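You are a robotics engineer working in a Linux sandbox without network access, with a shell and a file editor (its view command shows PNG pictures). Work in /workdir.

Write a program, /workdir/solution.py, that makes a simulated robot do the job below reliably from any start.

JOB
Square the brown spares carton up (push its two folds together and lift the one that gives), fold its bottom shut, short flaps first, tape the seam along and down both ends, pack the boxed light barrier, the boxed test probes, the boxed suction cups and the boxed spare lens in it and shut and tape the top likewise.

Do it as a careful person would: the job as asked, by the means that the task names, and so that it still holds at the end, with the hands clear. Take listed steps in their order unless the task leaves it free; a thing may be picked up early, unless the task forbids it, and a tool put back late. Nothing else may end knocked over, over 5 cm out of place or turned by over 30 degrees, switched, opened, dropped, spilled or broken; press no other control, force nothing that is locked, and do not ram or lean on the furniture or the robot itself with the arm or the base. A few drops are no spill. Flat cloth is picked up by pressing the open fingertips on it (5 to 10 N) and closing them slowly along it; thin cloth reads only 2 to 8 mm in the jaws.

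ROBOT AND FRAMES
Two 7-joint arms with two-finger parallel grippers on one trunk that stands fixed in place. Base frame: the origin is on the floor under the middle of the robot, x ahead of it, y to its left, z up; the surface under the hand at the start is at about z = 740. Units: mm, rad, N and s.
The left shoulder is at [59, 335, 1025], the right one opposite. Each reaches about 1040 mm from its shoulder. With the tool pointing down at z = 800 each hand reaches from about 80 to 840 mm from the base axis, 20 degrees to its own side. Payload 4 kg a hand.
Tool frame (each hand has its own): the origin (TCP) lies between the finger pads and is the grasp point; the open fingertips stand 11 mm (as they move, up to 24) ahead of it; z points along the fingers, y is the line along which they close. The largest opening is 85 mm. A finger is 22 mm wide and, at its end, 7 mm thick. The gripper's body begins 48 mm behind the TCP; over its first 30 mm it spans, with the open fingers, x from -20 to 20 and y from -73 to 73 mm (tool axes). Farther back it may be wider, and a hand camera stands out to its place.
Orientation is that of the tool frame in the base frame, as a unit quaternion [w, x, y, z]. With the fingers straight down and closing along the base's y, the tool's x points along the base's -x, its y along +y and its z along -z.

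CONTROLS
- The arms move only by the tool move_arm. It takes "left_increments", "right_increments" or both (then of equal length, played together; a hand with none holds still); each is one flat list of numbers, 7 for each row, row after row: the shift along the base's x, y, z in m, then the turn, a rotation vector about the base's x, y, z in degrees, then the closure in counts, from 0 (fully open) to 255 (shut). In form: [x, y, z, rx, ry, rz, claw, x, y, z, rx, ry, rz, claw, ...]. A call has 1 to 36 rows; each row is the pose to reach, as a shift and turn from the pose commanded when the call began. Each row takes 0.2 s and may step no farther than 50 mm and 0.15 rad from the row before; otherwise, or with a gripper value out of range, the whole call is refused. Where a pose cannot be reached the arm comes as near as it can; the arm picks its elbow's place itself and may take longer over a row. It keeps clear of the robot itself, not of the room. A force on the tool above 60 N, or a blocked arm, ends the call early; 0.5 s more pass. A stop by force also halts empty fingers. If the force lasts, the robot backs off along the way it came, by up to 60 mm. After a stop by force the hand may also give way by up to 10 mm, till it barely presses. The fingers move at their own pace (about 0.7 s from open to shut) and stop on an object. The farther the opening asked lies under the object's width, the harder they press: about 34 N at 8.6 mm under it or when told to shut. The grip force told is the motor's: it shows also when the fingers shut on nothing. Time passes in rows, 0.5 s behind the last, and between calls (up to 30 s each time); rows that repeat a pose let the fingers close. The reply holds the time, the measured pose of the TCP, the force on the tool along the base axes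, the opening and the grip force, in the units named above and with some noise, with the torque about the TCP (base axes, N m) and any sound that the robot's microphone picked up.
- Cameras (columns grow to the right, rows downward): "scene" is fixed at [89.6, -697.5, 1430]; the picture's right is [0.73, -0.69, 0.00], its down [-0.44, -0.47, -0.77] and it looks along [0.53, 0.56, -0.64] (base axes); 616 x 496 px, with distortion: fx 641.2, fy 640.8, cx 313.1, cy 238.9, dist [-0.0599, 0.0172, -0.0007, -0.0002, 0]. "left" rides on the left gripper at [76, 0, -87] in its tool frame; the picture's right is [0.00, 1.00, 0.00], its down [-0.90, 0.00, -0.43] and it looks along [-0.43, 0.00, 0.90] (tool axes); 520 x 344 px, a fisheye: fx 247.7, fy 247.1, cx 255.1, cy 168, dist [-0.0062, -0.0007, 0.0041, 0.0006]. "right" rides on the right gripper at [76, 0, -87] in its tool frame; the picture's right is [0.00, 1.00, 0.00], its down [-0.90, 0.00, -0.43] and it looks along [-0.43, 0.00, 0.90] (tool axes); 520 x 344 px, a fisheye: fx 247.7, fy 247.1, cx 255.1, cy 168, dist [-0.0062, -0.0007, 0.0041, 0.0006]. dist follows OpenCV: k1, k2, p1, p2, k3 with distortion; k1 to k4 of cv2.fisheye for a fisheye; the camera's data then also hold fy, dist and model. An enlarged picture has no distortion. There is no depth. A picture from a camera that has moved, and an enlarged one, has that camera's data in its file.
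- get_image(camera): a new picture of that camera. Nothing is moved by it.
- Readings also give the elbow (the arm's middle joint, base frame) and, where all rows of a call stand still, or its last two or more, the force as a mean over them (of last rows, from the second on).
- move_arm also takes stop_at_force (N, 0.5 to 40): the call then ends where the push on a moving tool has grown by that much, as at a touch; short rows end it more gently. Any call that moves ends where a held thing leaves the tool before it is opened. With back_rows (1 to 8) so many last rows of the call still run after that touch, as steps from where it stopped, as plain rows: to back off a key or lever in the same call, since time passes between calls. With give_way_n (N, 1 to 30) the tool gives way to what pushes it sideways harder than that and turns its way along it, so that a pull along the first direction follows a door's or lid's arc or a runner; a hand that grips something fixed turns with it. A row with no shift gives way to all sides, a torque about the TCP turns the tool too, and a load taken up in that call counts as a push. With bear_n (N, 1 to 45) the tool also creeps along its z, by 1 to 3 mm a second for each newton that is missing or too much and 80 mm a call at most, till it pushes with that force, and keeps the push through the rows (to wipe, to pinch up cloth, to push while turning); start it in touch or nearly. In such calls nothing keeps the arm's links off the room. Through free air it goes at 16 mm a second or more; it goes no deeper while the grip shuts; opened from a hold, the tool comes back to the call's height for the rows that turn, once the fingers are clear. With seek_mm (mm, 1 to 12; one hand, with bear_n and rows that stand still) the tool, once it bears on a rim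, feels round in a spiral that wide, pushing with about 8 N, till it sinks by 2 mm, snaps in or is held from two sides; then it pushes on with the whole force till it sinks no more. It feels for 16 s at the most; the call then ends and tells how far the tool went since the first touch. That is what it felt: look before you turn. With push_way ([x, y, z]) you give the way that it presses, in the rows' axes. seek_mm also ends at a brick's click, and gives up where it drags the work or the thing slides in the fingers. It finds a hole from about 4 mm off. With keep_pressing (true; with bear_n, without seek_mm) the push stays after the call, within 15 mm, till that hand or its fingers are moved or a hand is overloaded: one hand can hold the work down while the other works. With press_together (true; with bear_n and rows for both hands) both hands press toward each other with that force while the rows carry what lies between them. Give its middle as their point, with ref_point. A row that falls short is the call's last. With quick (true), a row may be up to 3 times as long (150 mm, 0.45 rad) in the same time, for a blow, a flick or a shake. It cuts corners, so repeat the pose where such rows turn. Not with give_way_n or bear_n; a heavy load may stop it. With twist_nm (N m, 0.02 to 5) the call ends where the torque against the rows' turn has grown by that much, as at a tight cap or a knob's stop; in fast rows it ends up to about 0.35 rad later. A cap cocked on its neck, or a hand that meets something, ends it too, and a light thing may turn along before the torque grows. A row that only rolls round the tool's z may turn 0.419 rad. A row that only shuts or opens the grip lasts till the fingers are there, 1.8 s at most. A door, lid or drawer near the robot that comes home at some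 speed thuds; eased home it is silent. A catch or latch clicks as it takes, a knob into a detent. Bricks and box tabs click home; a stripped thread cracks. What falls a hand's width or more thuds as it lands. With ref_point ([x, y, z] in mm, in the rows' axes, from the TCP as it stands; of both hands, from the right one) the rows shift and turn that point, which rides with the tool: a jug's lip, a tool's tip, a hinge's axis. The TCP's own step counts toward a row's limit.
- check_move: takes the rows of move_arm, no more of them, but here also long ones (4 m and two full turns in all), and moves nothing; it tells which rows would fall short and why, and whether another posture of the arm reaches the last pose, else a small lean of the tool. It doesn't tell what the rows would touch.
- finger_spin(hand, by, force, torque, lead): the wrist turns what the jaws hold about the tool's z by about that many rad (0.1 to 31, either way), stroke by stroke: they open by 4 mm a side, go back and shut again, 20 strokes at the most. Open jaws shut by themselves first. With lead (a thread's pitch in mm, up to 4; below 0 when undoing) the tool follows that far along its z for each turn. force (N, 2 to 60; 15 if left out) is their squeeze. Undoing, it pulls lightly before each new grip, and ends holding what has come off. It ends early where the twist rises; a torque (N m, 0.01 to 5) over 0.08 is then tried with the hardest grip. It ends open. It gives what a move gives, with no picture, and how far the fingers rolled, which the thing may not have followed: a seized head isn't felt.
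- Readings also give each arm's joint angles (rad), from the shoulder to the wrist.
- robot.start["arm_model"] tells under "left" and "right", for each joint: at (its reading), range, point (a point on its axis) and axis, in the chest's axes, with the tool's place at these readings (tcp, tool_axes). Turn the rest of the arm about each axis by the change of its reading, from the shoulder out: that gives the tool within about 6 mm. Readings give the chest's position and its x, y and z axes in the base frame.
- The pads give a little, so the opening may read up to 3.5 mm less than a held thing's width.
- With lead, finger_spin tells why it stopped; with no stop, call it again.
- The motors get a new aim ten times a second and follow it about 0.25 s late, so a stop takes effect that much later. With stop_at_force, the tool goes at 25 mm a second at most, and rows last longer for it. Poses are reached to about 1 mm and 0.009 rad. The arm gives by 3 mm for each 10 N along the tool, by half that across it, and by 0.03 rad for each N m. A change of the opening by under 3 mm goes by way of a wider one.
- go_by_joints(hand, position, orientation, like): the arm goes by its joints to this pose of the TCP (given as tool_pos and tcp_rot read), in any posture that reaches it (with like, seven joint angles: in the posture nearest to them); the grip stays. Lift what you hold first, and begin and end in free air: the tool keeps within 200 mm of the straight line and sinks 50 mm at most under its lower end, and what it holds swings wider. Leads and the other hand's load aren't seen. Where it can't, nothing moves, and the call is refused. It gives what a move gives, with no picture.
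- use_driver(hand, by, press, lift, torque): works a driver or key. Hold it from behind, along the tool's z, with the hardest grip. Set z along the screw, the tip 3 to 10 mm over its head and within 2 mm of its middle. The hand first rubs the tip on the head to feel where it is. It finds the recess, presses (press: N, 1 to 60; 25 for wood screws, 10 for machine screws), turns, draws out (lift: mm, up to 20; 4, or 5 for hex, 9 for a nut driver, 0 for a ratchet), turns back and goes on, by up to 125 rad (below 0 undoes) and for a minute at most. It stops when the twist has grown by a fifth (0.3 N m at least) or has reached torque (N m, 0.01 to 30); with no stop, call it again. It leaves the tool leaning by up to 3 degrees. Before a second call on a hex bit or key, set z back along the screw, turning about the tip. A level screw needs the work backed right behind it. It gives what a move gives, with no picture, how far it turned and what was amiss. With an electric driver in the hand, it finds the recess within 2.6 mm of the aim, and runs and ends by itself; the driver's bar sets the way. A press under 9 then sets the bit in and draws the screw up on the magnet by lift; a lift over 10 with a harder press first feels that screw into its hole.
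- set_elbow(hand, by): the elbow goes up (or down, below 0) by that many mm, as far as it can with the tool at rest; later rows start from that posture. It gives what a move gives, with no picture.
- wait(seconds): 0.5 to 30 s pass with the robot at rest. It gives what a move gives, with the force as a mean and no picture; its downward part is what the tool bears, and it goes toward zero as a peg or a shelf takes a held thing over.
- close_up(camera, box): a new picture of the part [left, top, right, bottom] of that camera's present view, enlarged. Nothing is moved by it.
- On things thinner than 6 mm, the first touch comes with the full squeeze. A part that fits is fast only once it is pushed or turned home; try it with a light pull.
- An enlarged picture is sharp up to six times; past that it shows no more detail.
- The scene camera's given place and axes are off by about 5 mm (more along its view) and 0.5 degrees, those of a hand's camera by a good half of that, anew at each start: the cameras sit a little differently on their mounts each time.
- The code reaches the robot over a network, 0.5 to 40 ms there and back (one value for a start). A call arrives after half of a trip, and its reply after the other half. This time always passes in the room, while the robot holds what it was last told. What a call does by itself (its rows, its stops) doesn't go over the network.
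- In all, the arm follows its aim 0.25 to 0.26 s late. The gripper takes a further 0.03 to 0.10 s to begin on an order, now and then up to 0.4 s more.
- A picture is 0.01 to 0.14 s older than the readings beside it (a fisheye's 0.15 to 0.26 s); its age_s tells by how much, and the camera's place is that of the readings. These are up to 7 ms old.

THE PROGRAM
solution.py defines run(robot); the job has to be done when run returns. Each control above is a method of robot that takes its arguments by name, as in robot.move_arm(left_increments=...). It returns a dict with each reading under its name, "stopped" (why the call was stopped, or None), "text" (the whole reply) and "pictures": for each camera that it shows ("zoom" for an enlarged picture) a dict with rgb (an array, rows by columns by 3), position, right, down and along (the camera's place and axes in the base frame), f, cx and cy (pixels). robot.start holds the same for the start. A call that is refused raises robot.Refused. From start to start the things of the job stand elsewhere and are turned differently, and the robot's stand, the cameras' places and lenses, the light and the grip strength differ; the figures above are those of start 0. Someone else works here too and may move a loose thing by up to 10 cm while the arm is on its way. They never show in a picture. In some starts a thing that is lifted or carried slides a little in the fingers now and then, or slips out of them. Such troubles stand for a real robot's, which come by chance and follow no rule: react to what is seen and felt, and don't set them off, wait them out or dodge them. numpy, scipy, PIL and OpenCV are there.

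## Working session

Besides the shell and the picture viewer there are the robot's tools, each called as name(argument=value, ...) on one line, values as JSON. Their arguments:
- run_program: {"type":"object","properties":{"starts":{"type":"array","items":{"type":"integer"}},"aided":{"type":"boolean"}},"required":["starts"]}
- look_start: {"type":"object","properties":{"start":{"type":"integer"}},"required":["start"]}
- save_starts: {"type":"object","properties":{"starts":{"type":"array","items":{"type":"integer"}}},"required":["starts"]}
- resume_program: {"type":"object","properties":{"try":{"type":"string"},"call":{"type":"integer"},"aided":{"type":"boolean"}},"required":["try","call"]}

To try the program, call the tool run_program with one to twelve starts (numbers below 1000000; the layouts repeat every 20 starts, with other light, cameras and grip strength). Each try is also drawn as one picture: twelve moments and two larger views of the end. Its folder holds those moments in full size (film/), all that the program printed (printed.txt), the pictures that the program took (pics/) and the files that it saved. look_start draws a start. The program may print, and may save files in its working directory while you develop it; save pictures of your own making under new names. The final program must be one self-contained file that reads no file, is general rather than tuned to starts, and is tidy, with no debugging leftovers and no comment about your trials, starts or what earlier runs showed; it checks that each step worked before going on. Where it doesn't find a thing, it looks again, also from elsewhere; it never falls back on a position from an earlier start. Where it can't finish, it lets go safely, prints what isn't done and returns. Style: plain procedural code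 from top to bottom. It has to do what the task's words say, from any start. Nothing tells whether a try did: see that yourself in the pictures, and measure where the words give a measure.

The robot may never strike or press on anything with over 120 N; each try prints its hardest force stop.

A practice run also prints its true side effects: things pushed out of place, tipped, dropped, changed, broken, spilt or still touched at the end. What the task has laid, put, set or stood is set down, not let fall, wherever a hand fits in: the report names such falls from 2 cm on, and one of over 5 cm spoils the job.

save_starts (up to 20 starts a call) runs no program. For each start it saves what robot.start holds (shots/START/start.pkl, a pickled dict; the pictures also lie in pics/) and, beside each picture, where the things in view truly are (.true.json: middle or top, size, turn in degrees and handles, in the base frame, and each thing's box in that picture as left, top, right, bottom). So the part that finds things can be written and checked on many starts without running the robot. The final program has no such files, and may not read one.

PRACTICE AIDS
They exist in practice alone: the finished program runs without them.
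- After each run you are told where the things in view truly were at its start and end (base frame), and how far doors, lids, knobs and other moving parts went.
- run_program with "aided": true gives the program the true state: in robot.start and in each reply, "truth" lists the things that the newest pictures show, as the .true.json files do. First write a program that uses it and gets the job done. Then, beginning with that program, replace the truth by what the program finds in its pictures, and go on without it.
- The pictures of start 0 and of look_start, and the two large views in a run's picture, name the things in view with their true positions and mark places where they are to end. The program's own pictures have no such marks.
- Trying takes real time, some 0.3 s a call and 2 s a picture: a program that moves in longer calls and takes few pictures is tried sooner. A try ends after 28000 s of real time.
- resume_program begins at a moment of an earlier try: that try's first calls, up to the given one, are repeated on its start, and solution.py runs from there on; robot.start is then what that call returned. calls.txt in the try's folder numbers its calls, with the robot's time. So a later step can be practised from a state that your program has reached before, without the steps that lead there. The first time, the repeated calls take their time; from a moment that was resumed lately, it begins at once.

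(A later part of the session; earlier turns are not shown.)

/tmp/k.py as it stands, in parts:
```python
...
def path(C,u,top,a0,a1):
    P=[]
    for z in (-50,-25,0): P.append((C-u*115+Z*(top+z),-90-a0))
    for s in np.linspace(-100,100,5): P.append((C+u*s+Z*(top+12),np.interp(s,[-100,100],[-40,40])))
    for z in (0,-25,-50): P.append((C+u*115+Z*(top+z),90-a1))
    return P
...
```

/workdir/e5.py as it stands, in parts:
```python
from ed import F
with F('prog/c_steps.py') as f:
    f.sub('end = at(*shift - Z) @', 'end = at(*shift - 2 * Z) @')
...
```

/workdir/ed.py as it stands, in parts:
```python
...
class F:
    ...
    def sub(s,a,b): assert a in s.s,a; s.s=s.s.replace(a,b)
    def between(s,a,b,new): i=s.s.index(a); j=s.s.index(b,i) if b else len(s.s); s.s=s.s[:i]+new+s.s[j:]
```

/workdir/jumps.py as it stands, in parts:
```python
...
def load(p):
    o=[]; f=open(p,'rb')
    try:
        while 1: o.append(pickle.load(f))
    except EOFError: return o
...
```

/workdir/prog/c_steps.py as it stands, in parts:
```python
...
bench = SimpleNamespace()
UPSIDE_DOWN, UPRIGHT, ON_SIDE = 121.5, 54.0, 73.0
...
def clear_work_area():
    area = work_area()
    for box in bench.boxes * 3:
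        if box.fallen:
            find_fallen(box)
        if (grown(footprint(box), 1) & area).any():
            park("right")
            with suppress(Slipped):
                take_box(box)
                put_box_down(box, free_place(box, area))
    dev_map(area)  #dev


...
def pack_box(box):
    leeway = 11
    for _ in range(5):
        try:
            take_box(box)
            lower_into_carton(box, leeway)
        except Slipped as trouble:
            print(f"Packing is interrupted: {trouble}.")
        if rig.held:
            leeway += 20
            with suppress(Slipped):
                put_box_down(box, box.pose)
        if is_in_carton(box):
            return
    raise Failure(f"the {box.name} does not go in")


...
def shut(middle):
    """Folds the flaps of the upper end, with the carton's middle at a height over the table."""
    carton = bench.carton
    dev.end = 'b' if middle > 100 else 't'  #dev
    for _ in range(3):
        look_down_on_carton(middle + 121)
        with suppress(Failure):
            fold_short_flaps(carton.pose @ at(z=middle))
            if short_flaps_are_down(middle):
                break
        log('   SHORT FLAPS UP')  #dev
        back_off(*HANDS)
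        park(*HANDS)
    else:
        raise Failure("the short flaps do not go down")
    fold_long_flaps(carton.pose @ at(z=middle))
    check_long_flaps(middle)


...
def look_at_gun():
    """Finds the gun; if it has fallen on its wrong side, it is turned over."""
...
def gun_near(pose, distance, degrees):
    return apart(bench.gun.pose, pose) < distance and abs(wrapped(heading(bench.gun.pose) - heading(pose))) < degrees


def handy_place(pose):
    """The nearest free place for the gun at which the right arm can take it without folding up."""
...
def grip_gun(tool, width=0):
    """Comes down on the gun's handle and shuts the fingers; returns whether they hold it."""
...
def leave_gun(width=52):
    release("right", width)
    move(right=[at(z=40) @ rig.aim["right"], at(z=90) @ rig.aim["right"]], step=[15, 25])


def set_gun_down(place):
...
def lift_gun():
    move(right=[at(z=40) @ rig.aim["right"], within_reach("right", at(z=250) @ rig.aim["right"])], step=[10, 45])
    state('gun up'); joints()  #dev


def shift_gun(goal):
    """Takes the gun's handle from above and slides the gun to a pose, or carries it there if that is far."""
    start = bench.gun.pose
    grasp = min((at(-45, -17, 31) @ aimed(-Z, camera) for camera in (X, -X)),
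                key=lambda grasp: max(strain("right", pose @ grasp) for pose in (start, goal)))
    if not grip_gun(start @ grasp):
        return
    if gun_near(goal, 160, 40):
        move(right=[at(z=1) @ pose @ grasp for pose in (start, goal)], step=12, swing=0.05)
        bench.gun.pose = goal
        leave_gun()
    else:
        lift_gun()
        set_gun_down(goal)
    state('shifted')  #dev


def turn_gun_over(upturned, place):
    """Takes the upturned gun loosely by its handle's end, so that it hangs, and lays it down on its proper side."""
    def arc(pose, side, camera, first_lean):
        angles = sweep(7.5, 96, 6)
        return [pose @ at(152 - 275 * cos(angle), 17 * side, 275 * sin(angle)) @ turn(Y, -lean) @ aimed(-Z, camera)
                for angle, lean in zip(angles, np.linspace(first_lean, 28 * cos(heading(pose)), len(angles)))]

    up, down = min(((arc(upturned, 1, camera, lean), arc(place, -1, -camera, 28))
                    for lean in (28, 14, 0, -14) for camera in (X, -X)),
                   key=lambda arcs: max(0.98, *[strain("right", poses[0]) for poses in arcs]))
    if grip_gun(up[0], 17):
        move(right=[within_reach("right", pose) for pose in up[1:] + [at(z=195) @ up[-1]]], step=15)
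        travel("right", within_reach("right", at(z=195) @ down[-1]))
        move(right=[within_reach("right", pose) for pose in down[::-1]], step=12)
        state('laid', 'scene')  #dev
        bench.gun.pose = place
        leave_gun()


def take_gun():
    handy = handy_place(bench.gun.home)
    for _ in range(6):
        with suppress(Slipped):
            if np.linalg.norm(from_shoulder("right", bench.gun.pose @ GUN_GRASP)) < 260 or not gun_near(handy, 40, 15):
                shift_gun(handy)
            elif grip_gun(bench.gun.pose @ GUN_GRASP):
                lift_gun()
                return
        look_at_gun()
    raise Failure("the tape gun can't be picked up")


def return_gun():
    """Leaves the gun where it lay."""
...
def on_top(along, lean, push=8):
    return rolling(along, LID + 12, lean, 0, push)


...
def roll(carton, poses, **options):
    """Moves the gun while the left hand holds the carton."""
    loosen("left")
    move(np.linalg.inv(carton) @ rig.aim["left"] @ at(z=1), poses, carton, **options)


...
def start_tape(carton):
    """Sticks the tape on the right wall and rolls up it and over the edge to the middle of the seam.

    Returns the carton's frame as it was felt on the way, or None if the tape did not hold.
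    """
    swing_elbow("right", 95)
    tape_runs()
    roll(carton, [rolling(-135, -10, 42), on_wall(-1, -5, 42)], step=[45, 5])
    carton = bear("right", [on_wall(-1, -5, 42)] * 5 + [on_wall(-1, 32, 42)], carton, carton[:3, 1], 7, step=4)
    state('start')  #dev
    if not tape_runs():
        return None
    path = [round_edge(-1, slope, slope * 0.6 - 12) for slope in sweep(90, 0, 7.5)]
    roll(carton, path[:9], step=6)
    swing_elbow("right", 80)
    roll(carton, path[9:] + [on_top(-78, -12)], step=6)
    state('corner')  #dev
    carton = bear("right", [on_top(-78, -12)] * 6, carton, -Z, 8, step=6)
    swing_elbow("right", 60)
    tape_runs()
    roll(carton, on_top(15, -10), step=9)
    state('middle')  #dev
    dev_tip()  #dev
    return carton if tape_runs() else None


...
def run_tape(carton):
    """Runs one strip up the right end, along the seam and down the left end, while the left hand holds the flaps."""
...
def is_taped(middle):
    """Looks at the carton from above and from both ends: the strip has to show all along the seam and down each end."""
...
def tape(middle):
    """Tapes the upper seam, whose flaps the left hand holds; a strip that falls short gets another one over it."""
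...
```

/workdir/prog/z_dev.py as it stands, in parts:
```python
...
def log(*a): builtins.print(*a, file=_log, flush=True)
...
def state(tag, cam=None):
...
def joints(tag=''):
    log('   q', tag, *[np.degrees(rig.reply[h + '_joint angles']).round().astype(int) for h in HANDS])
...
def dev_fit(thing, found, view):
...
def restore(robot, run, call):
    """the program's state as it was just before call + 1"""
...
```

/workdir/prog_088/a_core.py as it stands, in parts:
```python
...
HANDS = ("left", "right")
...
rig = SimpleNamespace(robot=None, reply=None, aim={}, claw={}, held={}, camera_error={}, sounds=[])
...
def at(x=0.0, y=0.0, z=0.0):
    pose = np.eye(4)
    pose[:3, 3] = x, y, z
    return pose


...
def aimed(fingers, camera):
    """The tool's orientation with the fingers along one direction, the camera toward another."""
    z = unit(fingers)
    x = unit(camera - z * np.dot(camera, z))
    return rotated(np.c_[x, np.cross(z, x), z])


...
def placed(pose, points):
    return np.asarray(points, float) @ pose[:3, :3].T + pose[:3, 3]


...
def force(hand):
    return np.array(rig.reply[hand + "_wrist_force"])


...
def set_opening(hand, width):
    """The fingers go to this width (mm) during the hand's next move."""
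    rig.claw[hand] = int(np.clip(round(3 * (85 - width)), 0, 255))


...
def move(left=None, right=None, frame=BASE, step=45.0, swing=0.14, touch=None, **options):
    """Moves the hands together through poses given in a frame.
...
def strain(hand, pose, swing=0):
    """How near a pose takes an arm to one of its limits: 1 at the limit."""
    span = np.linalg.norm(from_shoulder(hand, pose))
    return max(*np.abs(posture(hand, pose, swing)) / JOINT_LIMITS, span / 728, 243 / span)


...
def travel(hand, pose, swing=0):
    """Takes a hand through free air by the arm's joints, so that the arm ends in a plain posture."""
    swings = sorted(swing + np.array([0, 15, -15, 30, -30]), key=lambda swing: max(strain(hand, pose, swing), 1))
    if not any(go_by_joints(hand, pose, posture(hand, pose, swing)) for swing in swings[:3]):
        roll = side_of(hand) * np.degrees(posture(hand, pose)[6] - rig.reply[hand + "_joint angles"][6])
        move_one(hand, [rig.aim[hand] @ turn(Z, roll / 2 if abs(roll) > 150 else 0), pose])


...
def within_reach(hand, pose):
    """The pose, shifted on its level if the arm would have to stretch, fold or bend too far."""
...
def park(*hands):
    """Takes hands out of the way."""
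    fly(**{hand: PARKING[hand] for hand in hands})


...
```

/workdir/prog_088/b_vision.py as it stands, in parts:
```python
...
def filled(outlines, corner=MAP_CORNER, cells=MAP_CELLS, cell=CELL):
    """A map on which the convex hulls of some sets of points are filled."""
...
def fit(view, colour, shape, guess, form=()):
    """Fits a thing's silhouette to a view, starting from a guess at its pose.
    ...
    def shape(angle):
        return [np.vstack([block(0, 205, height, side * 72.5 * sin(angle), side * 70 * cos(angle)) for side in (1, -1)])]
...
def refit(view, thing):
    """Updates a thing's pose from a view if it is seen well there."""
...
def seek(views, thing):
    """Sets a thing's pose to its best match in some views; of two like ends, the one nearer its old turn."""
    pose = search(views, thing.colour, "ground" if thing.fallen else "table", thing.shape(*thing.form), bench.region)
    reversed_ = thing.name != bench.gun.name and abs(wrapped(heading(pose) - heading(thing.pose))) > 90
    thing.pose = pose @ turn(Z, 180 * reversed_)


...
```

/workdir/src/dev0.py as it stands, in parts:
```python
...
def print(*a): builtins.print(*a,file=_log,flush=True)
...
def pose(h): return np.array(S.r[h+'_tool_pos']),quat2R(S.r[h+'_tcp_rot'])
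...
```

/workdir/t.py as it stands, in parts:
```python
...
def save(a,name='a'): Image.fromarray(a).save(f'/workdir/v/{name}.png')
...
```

View /workdir/v/a.png

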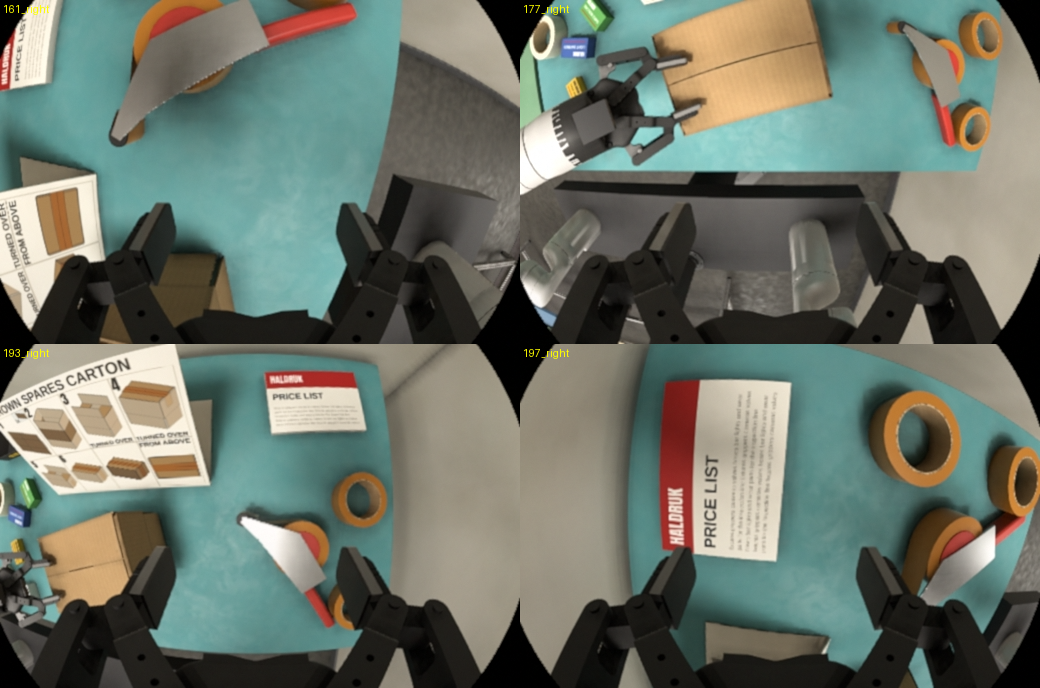

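```bash
cd /workdir && python3 - <<'E'
from ed import F
with F('prog/b_vision.py') as f:
    f.between('def refit(view, thing):','def seek(views, thing):','''def refit(view, thing):
    """Updates a thing's pose from a view if it is seen well there, and not on the fixtures."""
    found = fit(view, thing.colour, thing.shape, thing.pose, thing.form)
    dev_fit(thing, found, view)  #dev
    covered = filled([placed(found.pose, part) for part in thing.shape(*found.form)])
    seen = found.quality > 0.5 and (covered & bench.region).sum() > 0.7 * covered.sum()
    if seen:
        thing.pose, thing.form = found.pose, found.form
    return seen


''')
E
sed -n '/^def refit/,/^def locate/p' prog/b_vision.py; cat ed.py
cat > prog/x2.py <<'E'
def run(robot):
    restore(robot, '088_start176', 130); rig.held.clear(); bench.gun.fallen = True
    try:
        look_at_gun(); take_gun(); state('have it', 'scene')
    except Failure as e:
        log('FAILED', e); joints(); state('x', 'scene')
E
./mk.sh a_core.py b_vision.py c_steps.py z_dev.py x2.py
python3 - <<'E'
# share of every accepted fit's footprint inside the region, over the last whole runs
import pickle,glob,numpy as np,cv2
src=open('prog/a_core.py').read()+open('prog/b_vision.py').read()
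exec(src)
for d in sorted(glob.glob('runs/088_*')+glob.glob('runs/082_*')):
    free,region=pickle.load(open(d+'/maps.pkl','rb'))
    o=[]
    for f in pickle.load(open(d+'/fits.pkl','rb')):
        if f['q']>.5:
            c=filled([placed(f['pose'],p) for p in f['parts']]); s=(c&region).sum()/max(c.sum(),1)
            if s<.99:o.append((f['name'],round(s,2)))
    print(d[-3:],o)
E
```

```text
def refit(view, thing):
    """Updates a thing's pose from a view if it is seen well there, and not on the fixtures."""
    found = fit(view, thing.colour, thing.shape, thing.pose, thing.form)
    dev_fit(thing, found, view)  #dev
    covered = filled([placed(found.pose, part) for part in thing.shape(*found.form)])
    seen = found.quality > 0.5 and (covered & bench.region).sum() > 0.7 * covered.sum()
    if seen:
        thing.pose, thing.form = found.pose, found.form
    return seen


def seek(views, thing):
    """Sets a thing's pose to its best match in some views; of two like ends, the one nearer its old turn."""
    pose = search(views, thing.colour, "ground" if thing.fallen else "table", thing.shape(*thing.form), bench.region)
    reversed_ = thing.name != bench.gun.name and abs(wrapped(heading(pose) - heading(thing.pose))) > 90
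    thing.pose = pose @ turn(Z, 180 * reversed_)


def locate(hand, thing, viewpoint):
# edit helper: with F('prog/x.py') as f: f.sub(a,b); f.between(a,b,new)
class F:
    def __init__(s,p): s.p='/workdir/'+p; s.s=open(s.p).read()
    def __enter__(s): return s
    def __exit__(s,t,*a):
        if not t: open(s.p,'w').write(s.s)
    def sub(s,a,b): assert a in s.s,a; s.s=s.s.replace(a,b)
    def between(s,a,b,new): i=s.s.index(a); j=s.s.index(b,i) if b else len(s.s); s.s=s.s[:i]+new+s.s[j:]
142 []
144 []
147 []
148 []
149 []
152 []
154 []
155 []
156 []
157 []
158 []
159 []
160 []
161 []
163 []
165 []
166 []
170 []
171 []
173 []
176 [('tape gun', np.float64(0.53))]
179 []
```

resume_program(try="088_start176", call=130, aided=true)

```text
start 176: the program ran to its end; ended at 585 s after 166 calls; force stops 0; side effects: sp carton back bottom is still touched; sp carton front bottom is still touched; picture: runs/089_start176/film.png
truly, at the start (base frame, mm): brown spares carton middle [385.0, -78.0, 742.0], turned -103.0 degrees; boxed light barrier middle [474.0, 95.0, 756.0], turned 77.0 degrees; brown spares carton inside top [341.0, -68.0, 813.0], turned -103.0 degrees; boxed test probes middle [440.0, 214.0, 753.0], turned -160.0 degrees; boxed suction cups middle [612.0, 133.0, 757.0], turned -142.0 degrees; boxed spare lens middle [319.0, 181.0, 760.0], turned -166.0 degrees; cream tape roll middle [600.0, 300.0, 764.0], turned -90.0 degrees; brown spares carton back top flap middle [439.0, -233.0, 751.0], turned to 0.0 degrees (shut 90.0, open 0.0); leaflet middle [703.0, -195.0, 873.0], turned -89.0 degrees; brown spares carton back wall middle [354.0, -214.0, 751.0], turned to 178.0 degrees (shut 90.0, open 0.0); brown spares carton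 front top flap middle [469.0, -96.0, 742.0], turned to 0.0 degrees (shut 90.0, open 0.0); brown spares carton left top flap middle [472.0, -66.0, 748.0], turned to 0.0 degrees (shut 90.0, open 0.0); cream tape roll middle [330.0, 310.0, 764.0], turned -90.0 degrees; brown spares carton left wall middle [391.0, -48.0, 748.0], turned to 2.0 degrees (shut 90.0, open 0.0); brown spares carton back bottom flap middle [270.0, -195.0, 751.0], turned to 0.0 degrees (shut 90.0, open 0.0); red tape gun middle [439.0, -516.0, 769.0], turned 10.0 degrees
truly, at the end (base frame, mm): brown spares carton middle [392.0, -225.0, 861.0], turned -76.0 degrees; boxed light barrier middle [547.0, 197.0, 756.0], turned 76.0 degrees; boxed test probes middle [440.0, 214.0, 753.0], turned -160.0 degrees; boxed suction cups middle [612.0, 133.0, 757.0], turned -142.0 degrees; boxed spare lens middle [319.0, 181.0, 760.0], turned -166.0 degrees; brown spares carton left bottom flap middle [445.0, -143.0, 909.0], turned to 88.7 degrees (shut 90.0, open 0.0); brown spares carton front bottom flap middle [425.0, -216.0, 923.0], turned to 72.0 degrees (shut 90.0, open 0.0); brown spares carton left wall middle [437.0, -109.0, 861.0], turned to 89.5 degrees (shut 90.0, open 0.0); brown spares carton back bottom flap middle [498.0, -199.0, 920.0], turned to 77.7 degrees (shut 90.0, open 0.0); brown spares carton back wall middle [532.0, -190.0, 861.0], turned to 90.5 degrees (shut 90.0, open 0.0); brown spares carton right bottom flap middle [479.0, -271.0, 909.0], turned to 88.9 degrees (shut 90.0, open 0.0); brown tape roll middle [361.0, -710.0, 764.0], turned -90.0 degrees; brown spares carton left top flap middle [437.0, -109.0, 779.0], turned to 0.0 degrees (shut 90.0, open 0.0); brown spares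 carton front top flap middle [392.0, -225.0, 775.0], turned to -0.3 degrees (shut 90.0, open 0.0); brown spares carton right wall middle [488.0, -306.0, 861.0], turned to 89.5 degrees (shut 90.0, open 0.0); red tape gun middle [451.0, -593.0, 767.0], turned 32.0 degrees
truly, parts that move: brown spares carton back top flap turns from 90 (shut) to 0 (open) degrees: 0 at the start, 0 to 3.3 on the way, 0.9 at the end; brown spares carton back wall turns from 90 (shut) to 0 (open) degrees: 178 at the start, 83.7 to 178 on the way, 90.5 at the end; brown spares carton front top flap turns from 90 (shut) to 0 (open) degrees: 0 at the start, -2.4 to 1.8 on the way, -0.3 at the end; brown spares carton left top flap turns from 90 (shut) to 0 (open) degrees: 0 at the start, 0 to 0 on the way, 0 at the end; brown spares carton left wall turns from 90 (shut) to 0 (open) degrees: 2 at the start, 2 to 96.3 on the way, 89.5 at the end; brown spares carton back bottom flap turns from 90 (shut) to 0 (open) degrees: 0 at the start, 0 to 90.2 on the way, 77.7 at the end; brown spares carton left bottom flap turns from 90 (shut) to 0 (open) degrees: 0 at the start, 0 to 94.8 on the way, 88.7 at the end; brown spares carton front bottom flap turns from 90 (shut) to 0 (open) degrees: 0 at the start, 0 to 90.3 on the way, 72 at the end
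```

```bash
cd /workdir && cut -c1-150 runs/089_start176/log.txt | sed -E 's/ +/ /g'
```

```text
 fit t303 tape gun [ 699. -474.] -63.2 q0.00 err [248.1 119.2] -5.2
 fit t303 tape gun [ 460. -596.] 11.0 q0.27 err [ 8.5 -3.3] -21.0
 fit t321 tape gun [ 835. -596.] 90.2 q0.41 
 fit t321 tape gun [ 842. -662.] 91.7 q0.42 
 fit t336 tape gun [ 395. -634.] -175.0 q0.27 err [-56.2 -40.7] -27.0
 fit t336 tape gun [ 459. -595.] 11.4 q0.27 err [ 8. -1.5] -20.6
 fit t356 tape gun [ 830. -661.] 71.8 q0.34 
 fit t356 tape gun [ 848. -657.] 102.3 q0.41 
 fit t374 tape gun [ 452. -594.] 32.2 q0.90 err [ 0.7 -0.7] 0.2
 handy 0 0 0
 stop: stopped in row 8 (right hand): the force on the tool changed by as much as was asked; the commanded pose now lies on the row's line, as far a
 fit t404 tape gun [ 847. -659.] 100.2 q0.42 
 fit t404 tape gun [ 849. -659.] 101.6 q0.41 
 fit t422 tape gun [ 834. -595.] 91.1 q0.41 
 fit t422 tape gun [ 845. -660.] 97.1 q0.41 
 fit t436 tape gun [ 379. -631.] -153.9 q0.16 err [-71.5 -38.5] -5.9
 fit t436 tape gun [ 459. -595.] 11.7 q0.28 err [ 7.9 -1.8] -20.3
 fit t456 tape gun [ 868. -752.] -88.5 q0.71 
 fit t456 tape gun [ 429. -628.] -153.8 q0.27 
 fit t472 tape gun [ 452. -594.] 32.3 q0.90 err [ 0.6 -0.6] 0.3
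 handy 0 0 0
 stop: stopped in row 8 (right hand): the force on the tool changed by as much as was asked; the commanded pose now lies on the row's line, as far a
 fit t502 tape gun [ 396. -633.] -171.8 q0.20 err [-55. -40.3] -23.8
 fit t502 tape gun [ 396. -635.] -170.9 q0.21 err [-55. -41.6] -22.9
 fit t519 tape gun [ 833. -663.] 76.8 q0.37 
 fit t519 tape gun [ 848. -658.] 101.9 q0.41 
 fit t534 tape gun [ 378. -632.] -153.4 q0.15 err [-73.3 -39. ] -5.4
 fit t534 tape gun [ 460. -594.] 11.7 q0.26 err [ 8.6 -1.1] -20.3
 fit t552 tape gun [ 395. -632.] -172.6 q0.21 err [-55.9 -38.8] -24.6
 fit t552 tape gun [ 395. -632.] -172.6 q0.21 err [-55.7 -39.2] -24.6
 fit t569 tape gun [ 452. -594.] 32.4 q0.90 err [ 0.7 -0.6] 0.4
 handy 0 0 0
 stop: stopped in row 8 (right hand): the force on the tool changed by as much as was asked; the commanded pose now lies on the row's line, as far a
FAILED the tape gun can't be turned over
 q [ 39 32 8 118 -113 43 -36] [-69 28 -2 106 -33 55 121]
x t585 #296 F [-0.1 0.6 3.4] [ 0.3 -0.4 -0.5] w 56 33 
```

```bash
cd /workdir && python3 - <<'E'
import pickle,glob,numpy as np,cv2
src=open('prog/a_core.py').read()+open('prog/b_vision.py').read()
exec(src)
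for d in sorted(glob.glob('runs/088_*')+glob.glob('runs/082_*')+glob.glob('runs/074_*')):
    free,region=pickle.load(open(d+'/maps.pkl','rb'))
    o=[]
    for f in pickle.load(open(d+'/fits.pkl','rb')):
        if f['q']>.5:
            c=filled([placed(f['pose'],p) for p in f['parts']]); s=(c&free).sum()/max(c.sum(),1)
            if s<.99:o.append((f['name'],round(float(s),2)))
    if o:print(d[-3:],o)
E
grep -h -A8 "^    tape gun" runs/0[6-8]*/log.txt | grep -E "^    tape gun|fit.*q0.[6-9]" | sed -E 's/ +/ /g' | cut -c1-90 | head -40
```

```text
137 [('carton', 0.98), ('carton', 0.98)]
157 [('boxed suction cups', 0.99), ('boxed suction cups', 0.98)]
176 [('tape gun', 0.46)]
 tape gun [ 344.3 -549.7 1023.3]
 tape gun [ 402.3 -572.5 991.7]
 tape gun [ 389. -642.6 1019.7]
 fit t884 tape gun [ 473. -663.] 19.6 q0.99 err [0.3 0.8] -0.4
 fit t888 tape gun [ 473. -664.] 19.3 q0.99 err [0.2 0.5] -0.7
 fit t916 tape gun [ 442. -617.] 9.0 q0.97 err [1.1 0.4] -0.0
 tape gun [ 391.1 -541.1 806. ]
 fit t442 tape gun [ 448. -543.] 31.1 q0.99 err [ 1.5 -0.1] 0.1
 fit t476 tape gun [ 440. -518.] 10.0 q0.98 err [ 1.3 -1.7] -0.0
 fit t490 carton [ 466. -212.] 18.0 [94.5] q0.89 err [ 0.5 -0.3] -0.0 th 88
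 tape gun [ 422.3 -535.1 986. ]
 tape gun [ 390.2 -540.5 896.3]
 fit t856 tape gun [ 438. -519.] 9.7 q0.98 err [ 1.3 -0.2] -0.3
 tape gun [ 389. -542.5 1021.6]
 fit t355 tape gun [ 866. -752.] -89.9 q0.75 
```

```bash
cd /workdir && python3 - <<'E'
from ed import F
with F('prog/b_vision.py') as f:
    f.sub('> 0.7 * covered.sum()','> 0.8 * covered.sum()')
with F('prog/c_steps.py') as f:
    f.sub('''    for _ in range(3):
        set_opening("right", 85)
        with suppress(NotFound):''','''    for _ in range(5):
        set_opening("right", 85)
        with suppress(NotFound):''')
    f.sub('''        with suppress(Slipped):
            turn_gun_over(upturned.pose, handy_place(bench.gun.home))
''','''        bench.gun.pose, place = upturned.pose, handy_place(bench.gun.home)
        with suppress(Slipped):
            if not turn_gun_over(place):
                shift_gun(place, at(-58, 17, 27))
''')
    f.between('def shift_gun(goal):','def turn_gun_over','''def shift_gun(goal, handle=at(-45, -17, 31)):
    """Takes the gun's handle from above, where the fingers find room, and slides or carries the gun to a pose."""
    start = bench.gun.pose
    for farther in (0, 35, 70):
        grasp = min((at(-farther) @ handle @ aimed(-Z, camera) for camera in (X, -X)),
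                    key=lambda grasp: max(strain("right", pose @ grasp) for pose in (start, goal)))
        if grip_gun(start @ grasp):
            break
    else:
        return
    if farther or gun_near(goal, 160, 40):
        move(right=[at(z=1) @ pose @ grasp for pose in (start, goal)], step=12, swing=0.05)
        bench.gun.pose = goal
        leave_gun()
    else:
        lift_gun()
        set_gun_down(goal)
    state('shifted')  #dev


''')
    f.sub('def turn_gun_over(upturned, place):','def turn_gun_over(place):')
    f.sub('arc(upturned, 1, camera, lean)','arc(bench.gun.pose, 1, camera, lean)')
    f.between('    if grip_gun(up[0], 17):','def take_gun','''    if not grip_gun(up[0], 17):
        return False
    move(right=[within_reach("right", pose) for pose in up[1:] + [at(z=195) @ up[-1]]], step=15)
    travel("right", within_reach("right", at(z=195) @ down[-1]))
    move(right=[within_reach("right", pose) for pose in down[::-1]], step=12)
    state('laid', 'scene')  #dev
    bench.gun.pose = place
    leave_gun()
    return True


''')
E
cat > prog/x2.py <<'E'
def run(robot):
    restore(robot, '088_start176', 130); rig.held.clear(); bench.gun.fallen = True
    try:
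        look_at_gun(); tape(UPSIDE_DOWN); state('done', 'scene')
    except Failure as e:
        log('FAILED', e); joints(); state('x', 'scene')
E
./mk.sh a_core.py b_vision.py c_steps.py z_dev.py x2.py
```

```text
(no output)
```

resume_program(try="088_start176", call=130, aided=true)

```text
start 176: the program ran to its end; ended at 870 s after 278 calls; force stops 0; side effects: none; picture: runs/090_start176/film.png
truly, at the start (base frame, mm): brown spares carton middle [385.0, -78.0, 742.0], turned -103.0 degrees; boxed light barrier middle [474.0, 95.0, 756.0], turned 77.0 degrees; brown spares carton inside top [341.0, -68.0, 813.0], turned -103.0 degrees; boxed test probes middle [440.0, 214.0, 753.0], turned -160.0 degrees; boxed suction cups middle [612.0, 133.0, 757.0], turned -142.0 degrees; boxed spare lens middle [319.0, 181.0, 760.0], turned -166.0 degrees; cream tape roll middle [600.0, 300.0, 764.0], turned -90.0 degrees; brown spares carton back top flap middle [439.0, -233.0, 751.0], turned to 0.0 degrees (shut 90.0, open 0.0); leaflet middle [703.0, -195.0, 873.0], turned -89.0 degrees; brown spares carton back wall middle [354.0, -214.0, 751.0], turned to 178.0 degrees (shut 90.0, open 0.0); brown spares carton front top flap middle [469.0, -96.0, 742.0], turned to 0.0 degrees (shut 90.0, open 0.0); brown spares carton left top flap middle [472.0, -66.0, 748.0], turned to 0.0 degrees (shut 90.0, open 0.0); cream tape roll middle [330.0, 310.0, 764.0], turned -90.0 degrees; brown spares carton left wall middle [391.0, -48.0, 748.0], turned to 2.0 degrees (shut 90.0, open 0.0); brown spares carton back bottom flap middle [270.0, -195.0, 751.0], turned to 0.0 degrees (shut 90.0, open 0.0); red tape gun middle [439.0, -516.0,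 769.0], turned 10.0 degrees
truly, at the end (base frame, mm): brown spares carton middle [384.0, -192.0, 861.0], turned -72.0 degrees; boxed light barrier middle [547.0, 197.0, 756.0], turned 76.0 degrees; brown spares carton inside top [452.0, -170.0, 906.0], turned -72.0 degrees; boxed test probes middle [440.0, 214.0, 753.0], turned -160.0 degrees; boxed suction cups middle [612.0, 133.0, 757.0], turned -142.0 degrees; boxed spare lens middle [319.0, 181.0, 760.0], turned -166.0 degrees; red tape gun middle [466.0, -518.0, 769.0], turned 11.0 degrees; brown spares carton right bottom flap middle [474.0, -234.0, 908.0], turned to 90.0 degrees (shut 90.0, open 0.0); brown spares carton right wall middle [485.0, -268.0, 861.0], turned to 88.9 degrees (shut 90.0, open 0.0); cream tape roll middle [330.0, 310.0, 764.0], turned -90.0 degrees; cream tape roll middle [600.0, 300.0, 764.0], turned -90.0 degrees; brown spares carton front bottom flap middle [418.0, -181.0, 912.0], turned to 90.3 degrees (shut 90.0, open 0.0); brown tape roll middle [361.0, -710.0, 764.0], turned -90.0 degrees; brown spares carton back bottom flap middle [487.0, -161.0, 912.0], turned to 90.3 degrees (shut 90.0, open 0.0); brown spares carton right top flap middle [484.0, -268.0, 779.0], turned to 0.0 degrees (shut 90.0, open 0.0); brown tape roll middle [580.0, -710.0, 764.0], turned -90.0 degrees
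truly, parts that move: brown spares carton back top flap turns from 90 (shut) to 0 (open) degrees: 0 at the start, -0.9 to 3.8 on the way, 0.3 at the end; brown spares carton back wall turns from 90 (shut) to 0 (open) degrees: 178 at the start, 90.2 to 178 on the way, 91.1 at the end; brown spares carton front top flap turns from 90 (shut) to 0 (open) degrees: 0 at the start, -5.5 to 3.1 on the way, 1.3 at the end; brown spares carton left top flap turns from 90 (shut) to 0 (open) degrees: 0 at the start, 0 to 0 on the way, 0 at the end; brown spares carton left wall turns from 90 (shut) to 0 (open) degrees: 2 at the start, 2 to 89.8 on the way, 88.9 at the end; brown spares carton back bottom flap turns from 90 (shut) to 0 (open) degrees: 0 at the start, 0 to 90.3 on the way, 90.3 at the end; brown spares carton left bottom flap turns from 90 (shut) to 0 (open) degrees: 90 at the start, 89.3 to 90 on the way, 90 at the end; brown spares carton front bottom flap turns from 90 (shut) to 0 (open) degrees: 90.3 at the start, 82.3 to 90.4 on the way, 90.3 at the end
Taping is broken off and begun again: the right hand finds nothing to press on.
```

```bash
cd /workdir && sed -n '/handy/,$p' runs/090_start176/log.txt | grep -v -e "q0.[0-4]" -e "as much as" | cut -c1-150 | sed -E 's/ +/ /g; s/([0-9])\.[0-9]([] ])/\1\2/g'
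```

```text
 handy 0 0 0
shifted t403 #193 F [-1 1 7] [ 0 0. -1. ] w 55 52 
 fit t489 tape gun [ 440. -518.] 9 q0.86 err [-0 -0] -0.5
 handy 0 0 0
 REFUSED right [ -25. 22. -0. 56. -15. 79. -146.] it found no way there; nothing moved
 q [ 39 32 8 118 -113 42 -36] [-25 19 -5 60 -12 77 30]
 REFUSED right [ -40. 23. -28. 56. -1. 78. -154.] it found no way there; nothing moved
 q [ 39 32 8 118 -113 42 -36] [-25 19 -5 60 -12 77 30]
 REFUSED right [ -9. 23. 28. 56. -29. 82. -138.] it found no way there; nothing moved
 q [ 39 32 8 118 -113 42 -36] [-25 19 -5 60 -12 77 30]
laid t532 #256 F [-0 0. 7] [-1 -0 5] w 55 22 
 fit t542 tape gun [ 455. -517.] 10 q1.00 err [ 0 -0] 0.3
 fit t557 tape gun [ 456. -517.] 10 q0.99 err [ 0 -0] 0.3
 handy 0 0 0
gun up t570 #275 F [0 0 8] [ 0 -0 -4] w 55 22 
 q [ 39 32 8 118 -113 42 -36] [-47 5 15 123 -55 52 -73]
 gun tipped -2 match 0.71
 tip believed -2 true -4 roller [ 10 -190] carton [ 4 -0. ]
 q elbow 95 by -204 moved 0 [ 39 33 8 118 -115 43 -34] [ -87 74 -106 83 32 65 -1]
 bear -0 [-1 0 28] [ 2. -7 -4] ['rip']
start t590 #284 F [-1 0 28] [ 2. -7 -4] w 61 22 {'rip': 1}
 q elbow 80 by -75 moved 0 [ 39 33 8 118 -115 43 -34] [ -84 52 -123 116 65 57 -40]
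corner t604 #287 F [-1 -0 26] [ 3 -7. 1] w 69 23 {'rip': 2}
 bear 0 [-1 -0 25] [ 2 -6 3] ['rip', 'rip']
 q elbow 60 by -43 moved 0 [ 38 33 7 118 -115 43 -33] [ -80 30 -126 122 72 56 -55]
 q elbow 60 by -44 moved 0 [ 38 33 7 118 -115 43 -33] [ -79 30 -126 122 72 56 -56]
 q elbow 60 by -39 moved 0 [ 38 33 7 118 -115 43 -33] [ -79 30 -126 122 72 56 -56]
middle t615 #292 F [-1 1 27] [ 1 -1 13] w 73 28 
 tip believed -2 true 2 roller [-15 -9] carton [ 5 23]
 gun tipped 1 match 0.68
 tip believed 1 true 1 roller [ -24 -210] carton [ 5 23]
 q elbow 95 by 77 moved 0 [ 38 33 7 118 -115 42 -34] [ -86 74 -107 81 33 67 -2]
 bear 20 [-1 1 27] [ 1 -4 -5] ['rip']
start t630 #301 F [-1 1 27] [ 1 -4 -5] w 77 22 {'rip': 1}
 q elbow 80 by -82 moved 0 [ 38 33 7 118 -116 41 -33] [ -85 52 -124 121 70 52 -47]
corner t643 #304 F [ 0 0 25] [ 2 -6 4] w 85 23 {'rip': 1}
 bear 0 [ 0 0 25] [ 2 -6 5] ['rip']
 q elbow 60 by -51 moved 1 [ 38 33 6 118 -116 41 -33] [ -63 39 -127 125 82 72 -68]
middle t650 #307 F [-1 3 25] [ 1 -1 8] w 86 29 
 tip believed 1 true 7 roller [-13 -2. ] carton [-1 37]
 gun tipped 8 match 0.63
 tip believed 8 true 7 roller [ -21 -228] carton [-1 37]
 q elbow 95 by 130 moved 0 [ 38 34 6 118 -116 41 -34] [ -89 74 -106 85 32 62 -1]
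 bear 32 [-1 3 27] [ 1 -4 -5. ] ['rip']
 TROUBLE the right hand finds nothing to press on
trouble t662 #317 F [-1 3 27] [ 1 -4 -5. ] w 86 22 {'rip': 1}
gun down t683 #325 F [0 0 3. ] [ 0 -0 -0] w 85 53 {'snap': 1}
 q [ 38 33 6 118 -116 41 -34] [-58 25 -5 131 -75 29 -47]
 fit t690 tape gun [ 464. -518.] 10 q0.99 err [ 0 -1] 0.5
 fit t697 carton [ 453. -172.] 16 [93] q0.82 err [ 0 -1] 0 th 89
 fit t704 tape gun [ 465. -518.] 10 q1.00 err [ 0 -0] 0.6
 handy 0 0 0
gun up t723 #348 F [-1 3 15] [ 0 0 -3] w 56 22 
 q [ 35 30 5 125 -118 42 -29] [-49 6 11 122 -56 51 -73]
 gun tipped -1 match 0.94
 tip believed -1 true -3 roller [ 16 -190] carton [0 0]
 q elbow 95 by -214 moved 0 [ 34 30 5 125 -119 43 -28] [ -87 73 -105 87 31 61 -2]
 bear 0 [-0 2 23] [ 1 -6 -4] ['rip']
start t743 #357 F [-0 2 23] [ 1 -6 -4] w 60 22 {'rip': 1}
 q elbow 80 by -84 moved 0 [ 34 30 5 125 -118 43 -28] [ -81 51 -123 117 66 55 -45]
corner t756 #360 F [-0 2 23] [ 0 -0 4. ] w 69 22 {'rip': 1}
 bear -1 [-0 1 23] [-0 -1 3] ['rip']
 q elbow 60 by -48 moved 0 [ 35 30 5 125 -120 43 -27] [ -59 39 -127 121 78 74 -65]
middle t762 #363 F [-1 4 24] [ 0 -0 5] w 73 22 {'rip': 2}
 tip believed -1 true -3 roller [11 10] carton [-2 9]
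 felt [-0 0 1]
 q middle [ 34 30 5 125 -119 42 -28] [ -48 28 -120 118 73 70 -74]
 q elbow 55 by -31 moved 0 [-14 63 -60 61 -5 74 -90] [ -37 36 -121 118 78 83 -78]
alone t775 #368 F [ 0 0. -0] [-0 -0 4] w 75 22 {'rip': 3}
 q [-14 63 -60 61 -5 74 -90] [ 22 29 -75 104 77 98 -81]
 q elbow 15 by 33 moved 0 [ 5 68 -57 63 -6 54 -94] [ 32 19 -54 105 70 84 -77]
steady t780 #370 F [-0 -0 23] [ 1 -0 3] w 36 22 
 q [ 5 68 -57 63 -6 54 -94] [ 32 19 -54 105 70 84 -77]
edge t788 #371 F [ 1 -2 23] [-0 2 -3] w 41 22 {'rip': 1}
 bear 3 [ 1 -2 22] [-1 6 -3] ['rip', 'rip', 'rip', 'rip', 'rip', 'rip', 'rip']
last wall t793 #372 F [ 1 -2 22] [-1 6 -3] w 41 22 {'rip': 3}
 tip believed -1 true -2 roller [ 8 111] carton [1 9]
torn t797 #374 F [ 1 -1 25] [ 0 0 -4] w 45 22 {'snap': 1}
 q [ 6 67 -56 63 -7 53 -93] [ 45 13 -38 87 58 81 -66]
free t800 #376 [384, -192, 861] -72 90 bb=90 fb=90 lb=90 lw=89 rb=90 F [-0 0 -0] [ 0 1. -4] w 48 22 
 q elbow 42 by -42 moved 0 [-24 51 -63 57 -11 90 -93] [ 23 30 -85 87 78 104 -75]
 q over [-24 51 -63 57 -11 90 -93] [ -51 58 -142 111 76 91 -67]
 q elbow 42 by 145 moved 0 [-24 51 -63 57 -11 90 -93] [ -96 30 -129 110 36 44 -31]
 q over [-24 51 -63 57 -11 90 -93] [ -85 70 -108 83 31 66 -3]
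 q elbow 15 by 218 moved 0 [-24 51 -63 57 -11 90 -93] [-70 31 -34 84 -43 73 54]
gun down t831 #386 F [0 0 0] [ 0 -0 0] w 48 53 
 q [-24 51 -63 57 -11 90 -93] [-63 30 -2 135 -92 40 -21]
 fit t839 tape gun [ 467. -519.] 10 q0.99 err [ 0 -0] -0.3
 fit t853 carton [ 453. -172.] 18 [95] q0.86 err [ 0 -0] 0 th 89
 tape right [40 37 37 37 36 35 35 34 37 43 30 1 0 -1 0 0]
 tape left [40 41 40 40 40 40 40 40 40 44 49 21 0 0 0 0]
 tape top [65 64 61 62 65 65 66 68 70 71 72]
done t870 #408 F [ 0 -0 0. ] [ 1. -0 -0] w 85 85 
```

```bash
cd /workdir && ls runs/090_start176/pics/*.png | tail -32 | xargs -n1 basename | tr '\n' ' '; python3 - <<'E'
import pickle,numpy as np
f=open('runs/090_start176/calls.pkl','rb')
try:
  while 1:
    n,k,kw,r,*_=pickle.load(f)
    if 280<n<294 or 355<n<364:
        print(n,k,len(kw.get('right_increments',[]))//7,np.round(r.get('right_tool_pos',0)),np.round(r.get('right_wrist_force',0)),np.round(r.get('right_moment',0),2),np.round(r.get('right_elbow',0)),[l[:80] for l in r['text'].splitlines() if l[:5] in('note:','heard','stopp') or 'elbow ' in l[:20]])
except EOFError: pass
E
```

```text
256_right.png 261_right.png 264_right.png 268_right.png 272_right.png 276_right.png 280_right.png 295_scene.png 302_right.png 308_right.png 320_left.png 321_scene.png 334_scene.png 338_left.png 339_scene.png 349_scene.png 353_left.png 354_scene.png 358_scene.png 371_right.png 375_right.png 380_right.png 395_left.png 396_scene.png 406_scene.png 415_scene.png 418_scene.png 433_right.png 440_right.png 444_right.png 449_left.png 451_scene.png 281 get_image 0 0 0 0 0 []
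282 set_elbow 0 [ 550. -540. 1090.] [-0. -1. -5.] [-0.17  0.02 -0.02] [  68. -733. 1146.] []
283 move_arm 9 [ 531. -467.  984.] [ 1. -6. -4.] [-0.92 -0.33 -0.05] [  47. -739. 1118.] []
284 move_arm 15 [ 530. -464. 1020.] [ 2. -7. -4.] [-1.04 -0.24 -0.02] [  50. -736. 1143.] ['heard: rip']
285 move_arm 27 [ 502. -358. 1115.] [ 1. -6. -4.] [-1.04 -0.22 -0.06] [  17. -577. 1363.] ['heard: rip']
286 set_elbow 0 [ 502. -358. 1115.] [ 2. -5. -3.] [-0.98 -0.19 -0.06] [  79. -656. 1287.] []
287 move_arm 16 [ 480. -273. 1124.] [ 3. -7.  2.] [-1.49 -0.78 -0.12] [  76. -530. 1394.] ['heard: rip']
288 move_arm 6 [ 480. -273. 1124.] [ 3. -6.  3.] [-1.42 -0.74 -0.07] [  80. -531. 1394.] []
289 set_elbow 0 [ 480. -273. 1124.] [ 3. -6.  2.] [-1.39 -0.78 -0.1 ] [  79. -531. 1395.] []
290 set_elbow 0 [ 480. -273. 1124.] [ 4. -5.  3.] [-1.47 -0.74 -0.07] [  84. -535. 1390.] []
291 set_elbow 0 [ 480. -273. 1124.] [ 3. -6.  2.] [-1.38 -0.73 -0.11] [  84. -535. 1390.] []
292 move_arm 10 [ 459. -186. 1128.] [ 1. -2. 13.] [-0.94 -0.23 -0.01] [  87. -467. 1421.] []
293 get_image 0 0 0 0 0 []
356 move_arm 9 [ 530. -431.  984.] [ 2. -3. -3.] [-0.52 -0.2  -0.03] [  61. -737. 1131.] []
357 move_arm 15 [ 529. -428. 1020.] [ 1. -6. -5.] [-1.   -0.27 -0.04] [  59. -728. 1159.] ['heard: rip']
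358 move_arm 27 [ 497. -319. 1115.] [-0. -1. -4.] [ 0.    0.05 -0.01] [  24. -561. 1372.] []
359 set_elbow 0 [ 497. -319. 1115.] [ 1.  1. -5.] [ 0.01  0.01 -0.02] [  94. -651. 1296.] []
360 move_arm 16 [ 471. -233. 1126.] [ 0. -0.  4.] [-0.07  0.09  0.04] [  92. -521. 1401.] ['heard: rip']
361 move_arm 6 [ 472. -233. 1126.] [-1. -1.  3.] [-0.07  0.1   0.03] [  90. -519. 1400.] []
362 set_elbow 0 [ 472. -232. 1126.] [ 0. -1.  3.] [-0.09  0.08  0.02] [ 183. -564. 1354.] []
363 move_arm 10 [ 447. -150. 1126.] [ 1. -0.  6.] [-0.12 -0.01  0.03] [ 180. -482. 1404.] ['heard: rip, rip']
```

```bash
cd /workdir && python3 - <<'E'
from PIL import Image
d='runs/090_start176/pics/'
ims=[Image.open(d+n).convert('RGB') for n in ('320_left.png','395_left.png','334_scene.png','406_scene.png')]
o=Image.new('RGB',(1040,344+420))
o.paste(ims[0],(0,0));o.paste(ims[1],(520,0))
for i in (0,1): o.paste(ims[2+i].crop((60,120,400,395)).resize((520,420),Image.LANCZOS),(520*i,344))
o.save('v/a.png')
E
```

```text
(no output)
```

View /workdir/v/a.png

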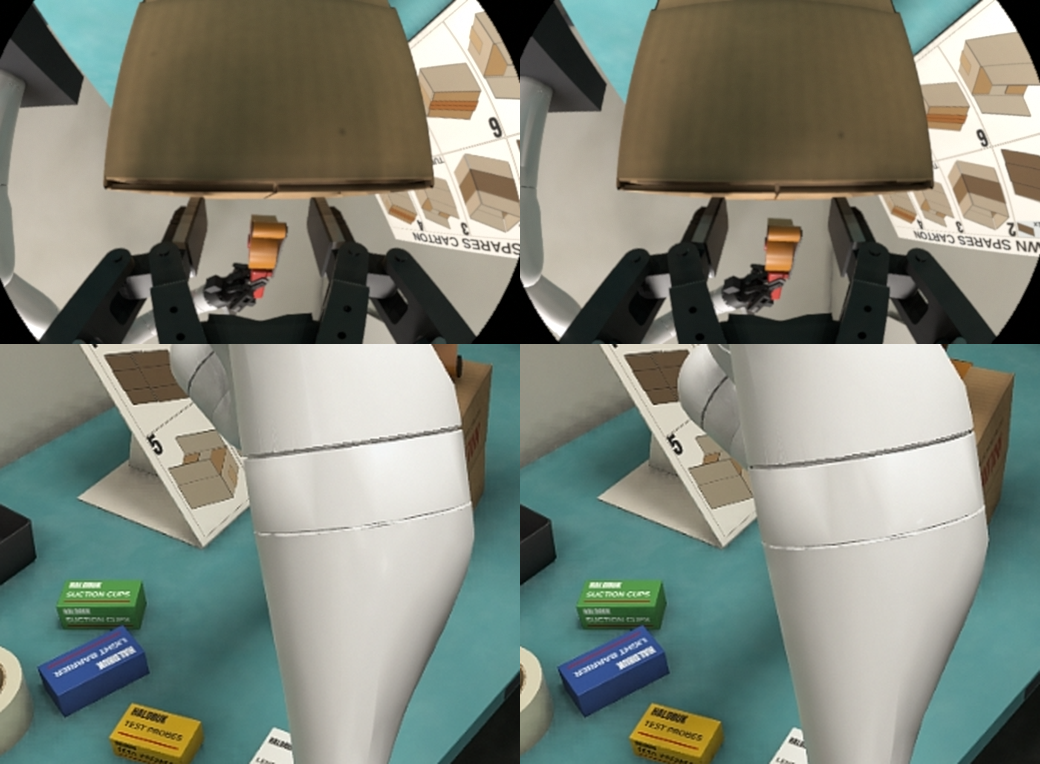

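```bash
cd /workdir && python3 - <<'E'
import pickle,glob,numpy as np
for d in sorted(glob.glob('runs/088_*')+glob.glob('runs/082_*')+glob.glob('runs/090_*')):
    f=open(d+'/calls.pkl','rb');C=[]
    try:
        while 1:C.append(pickle.load(f)[:4])
    except EOFError: pass
    C=[c for c in C if c[1]!='get_image']
    o=[]
    for i,(n,k,kw,r) in enumerate(C):
        if kw.get('bear_n')==7 and kw['push_way'][1]>0:
            a=C[i+1][3]['right_wrist_force']; 
            j=[c for c in C[i+1:i+8] if c[2].get('bear_n')==8]
            if j:
                b=C[C.index(j[0])-1][3]['right_wrist_force']
                o.append('[%.0f %.0f|%.0f %.0f]'%(a[1],a[2],b[1],b[2]))
    print(d[5:8],d[-3:],*o)
E
grep -h "gun tipped" runs/08[28]_*/log.txt | awk '{printf "%s/%s ",$3,$5}'
```

```text
082 142 [-3 -1|1 4] [-0 -3|0 6] [-2 -2|-0 -3]
082 144 [-3 -2|-1 6] [1 -4|-1 3]
082 147 [-2 -3|-0 2] [-0 -4|0 -3]
082 148 [-1 -4|-1 4] [-0 -2|-1 -3]
082 149 [-1 -3|0 2] [-1 -4|0 -4]
082 152 [-3 -1|-1 4] [-3 -0|-0 0]
082 154 [-1 -2|-0 2] [-2 -2|-1 -1]
082 155 [-2 -2|-1 7] [-0 -3|-1 2]
082 156 [-1 -2|-0 3]
082 157 [-0 -3|0 -3] [0 -5|-0 -4]
082 158 [-2 -1|-0 -4] [-0 -2|-0 -2]
082 159 [-4 0|-4 9] [-1 -4|0 4] [-1 -4|-1 -2]
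088 160 [-1 -1|-1 3] [-1 -1|-0 -2]
088 161 [-1 1|-0 2] [-0 -4|0 -3]
088 163 [-0 -4|0 0] [1 -3|-0 -2]
088 165 [-3 -2|-1 5] [1 -4|-0 1]
088 166 [-2 -1|-1 3] [-1 -5|-0 2]
088 170 [-0 1|-1 3] [-0 -4|0 1]
088 171 [-2 1|-1 3] [1 -5|0 -1]
088 173 [-2 -3|-1 7] [-1 -2|0 -2]
088 176
088 179 [-0 -4|-0 -1] [-0 -4|0 -4]
090 176 [-6 -4|-7 2] [-1 -3|-7 4] [-1 -4|-0 4]
-2.5/0.86 -4.0/0.85 -3.5/0.94 -0.0/0.91 -0.0/0.96 1.0/0.83 1.0/0.84 -3.5/0.95 -4.5/0.92 1.0/0.88 -0.0/0.90 -3.0/1.04 -2.5/0.99 -0.5/0.81 -0.0/0.78 1.0/0.89 0.5/0.97 -2.5/0.83 -4.0/0.76 -3.5/0.76 0.5/0.87 -0.0/0.87 -0.0/0.83 -0.5/0.74 -5.0/0.83 -3.0/0.99 -3.0/0.97 0.5/0.93 0.5/0.84 -0.5/0.82 -0.5/0.80 -1.0/0.82 -0.5/0.83 0.5/0.96 -0.0/1.01 1.0/1.07 -2.0/0.96 0.5/0.84 1.0/0.83 0.5/0.69 1.0/0.72 -3.5/0.96 -3.0/0.99 
```

```bash
cd /workdir && python3 - <<'E'
from ed import F
with F('prog/c_steps.py') as f:
    f.sub('''    roll(carton, path[9:] + [on_top(-78, -12)], step=6)
''','''    roll(carton, path[9:], step=6)
    state('brink')  #dev
    for _ in range(3):
        if force("right") @ carton[:3, 1] < -4:  # The roller pushes on the edge instead of climbing it.
            carton = at(z=4) @ carton
            roll(carton, path[-1:] * 3, step=4)
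            state('higher')  #dev
    roll(carton, on_top(-78, -12), step=6)
''')
E
cat > prog/x2.py <<'E'
def run(robot):
    restore(robot, '090_start176', 275)
    try:
        run_tape(bench.carton.pose @ at(z=UPSIDE_DOWN)); return_gun(); park(*HANDS); log(is_taped(UPSIDE_DOWN))
    except Failure as e:
        log('FAILED', e); joints(); state('x', 'scene')
E
./mk.sh a_core.py b_vision.py c_steps.py z_dev.py x2.py; sed -n 273,277p runs/090_start176/calls.txt
```

```text
273 577.6 s go_by_joints
274 578.5 s move_arm
275 579.2 s move_arm
276 580.2 s wait
277 580.2 s get_image
```

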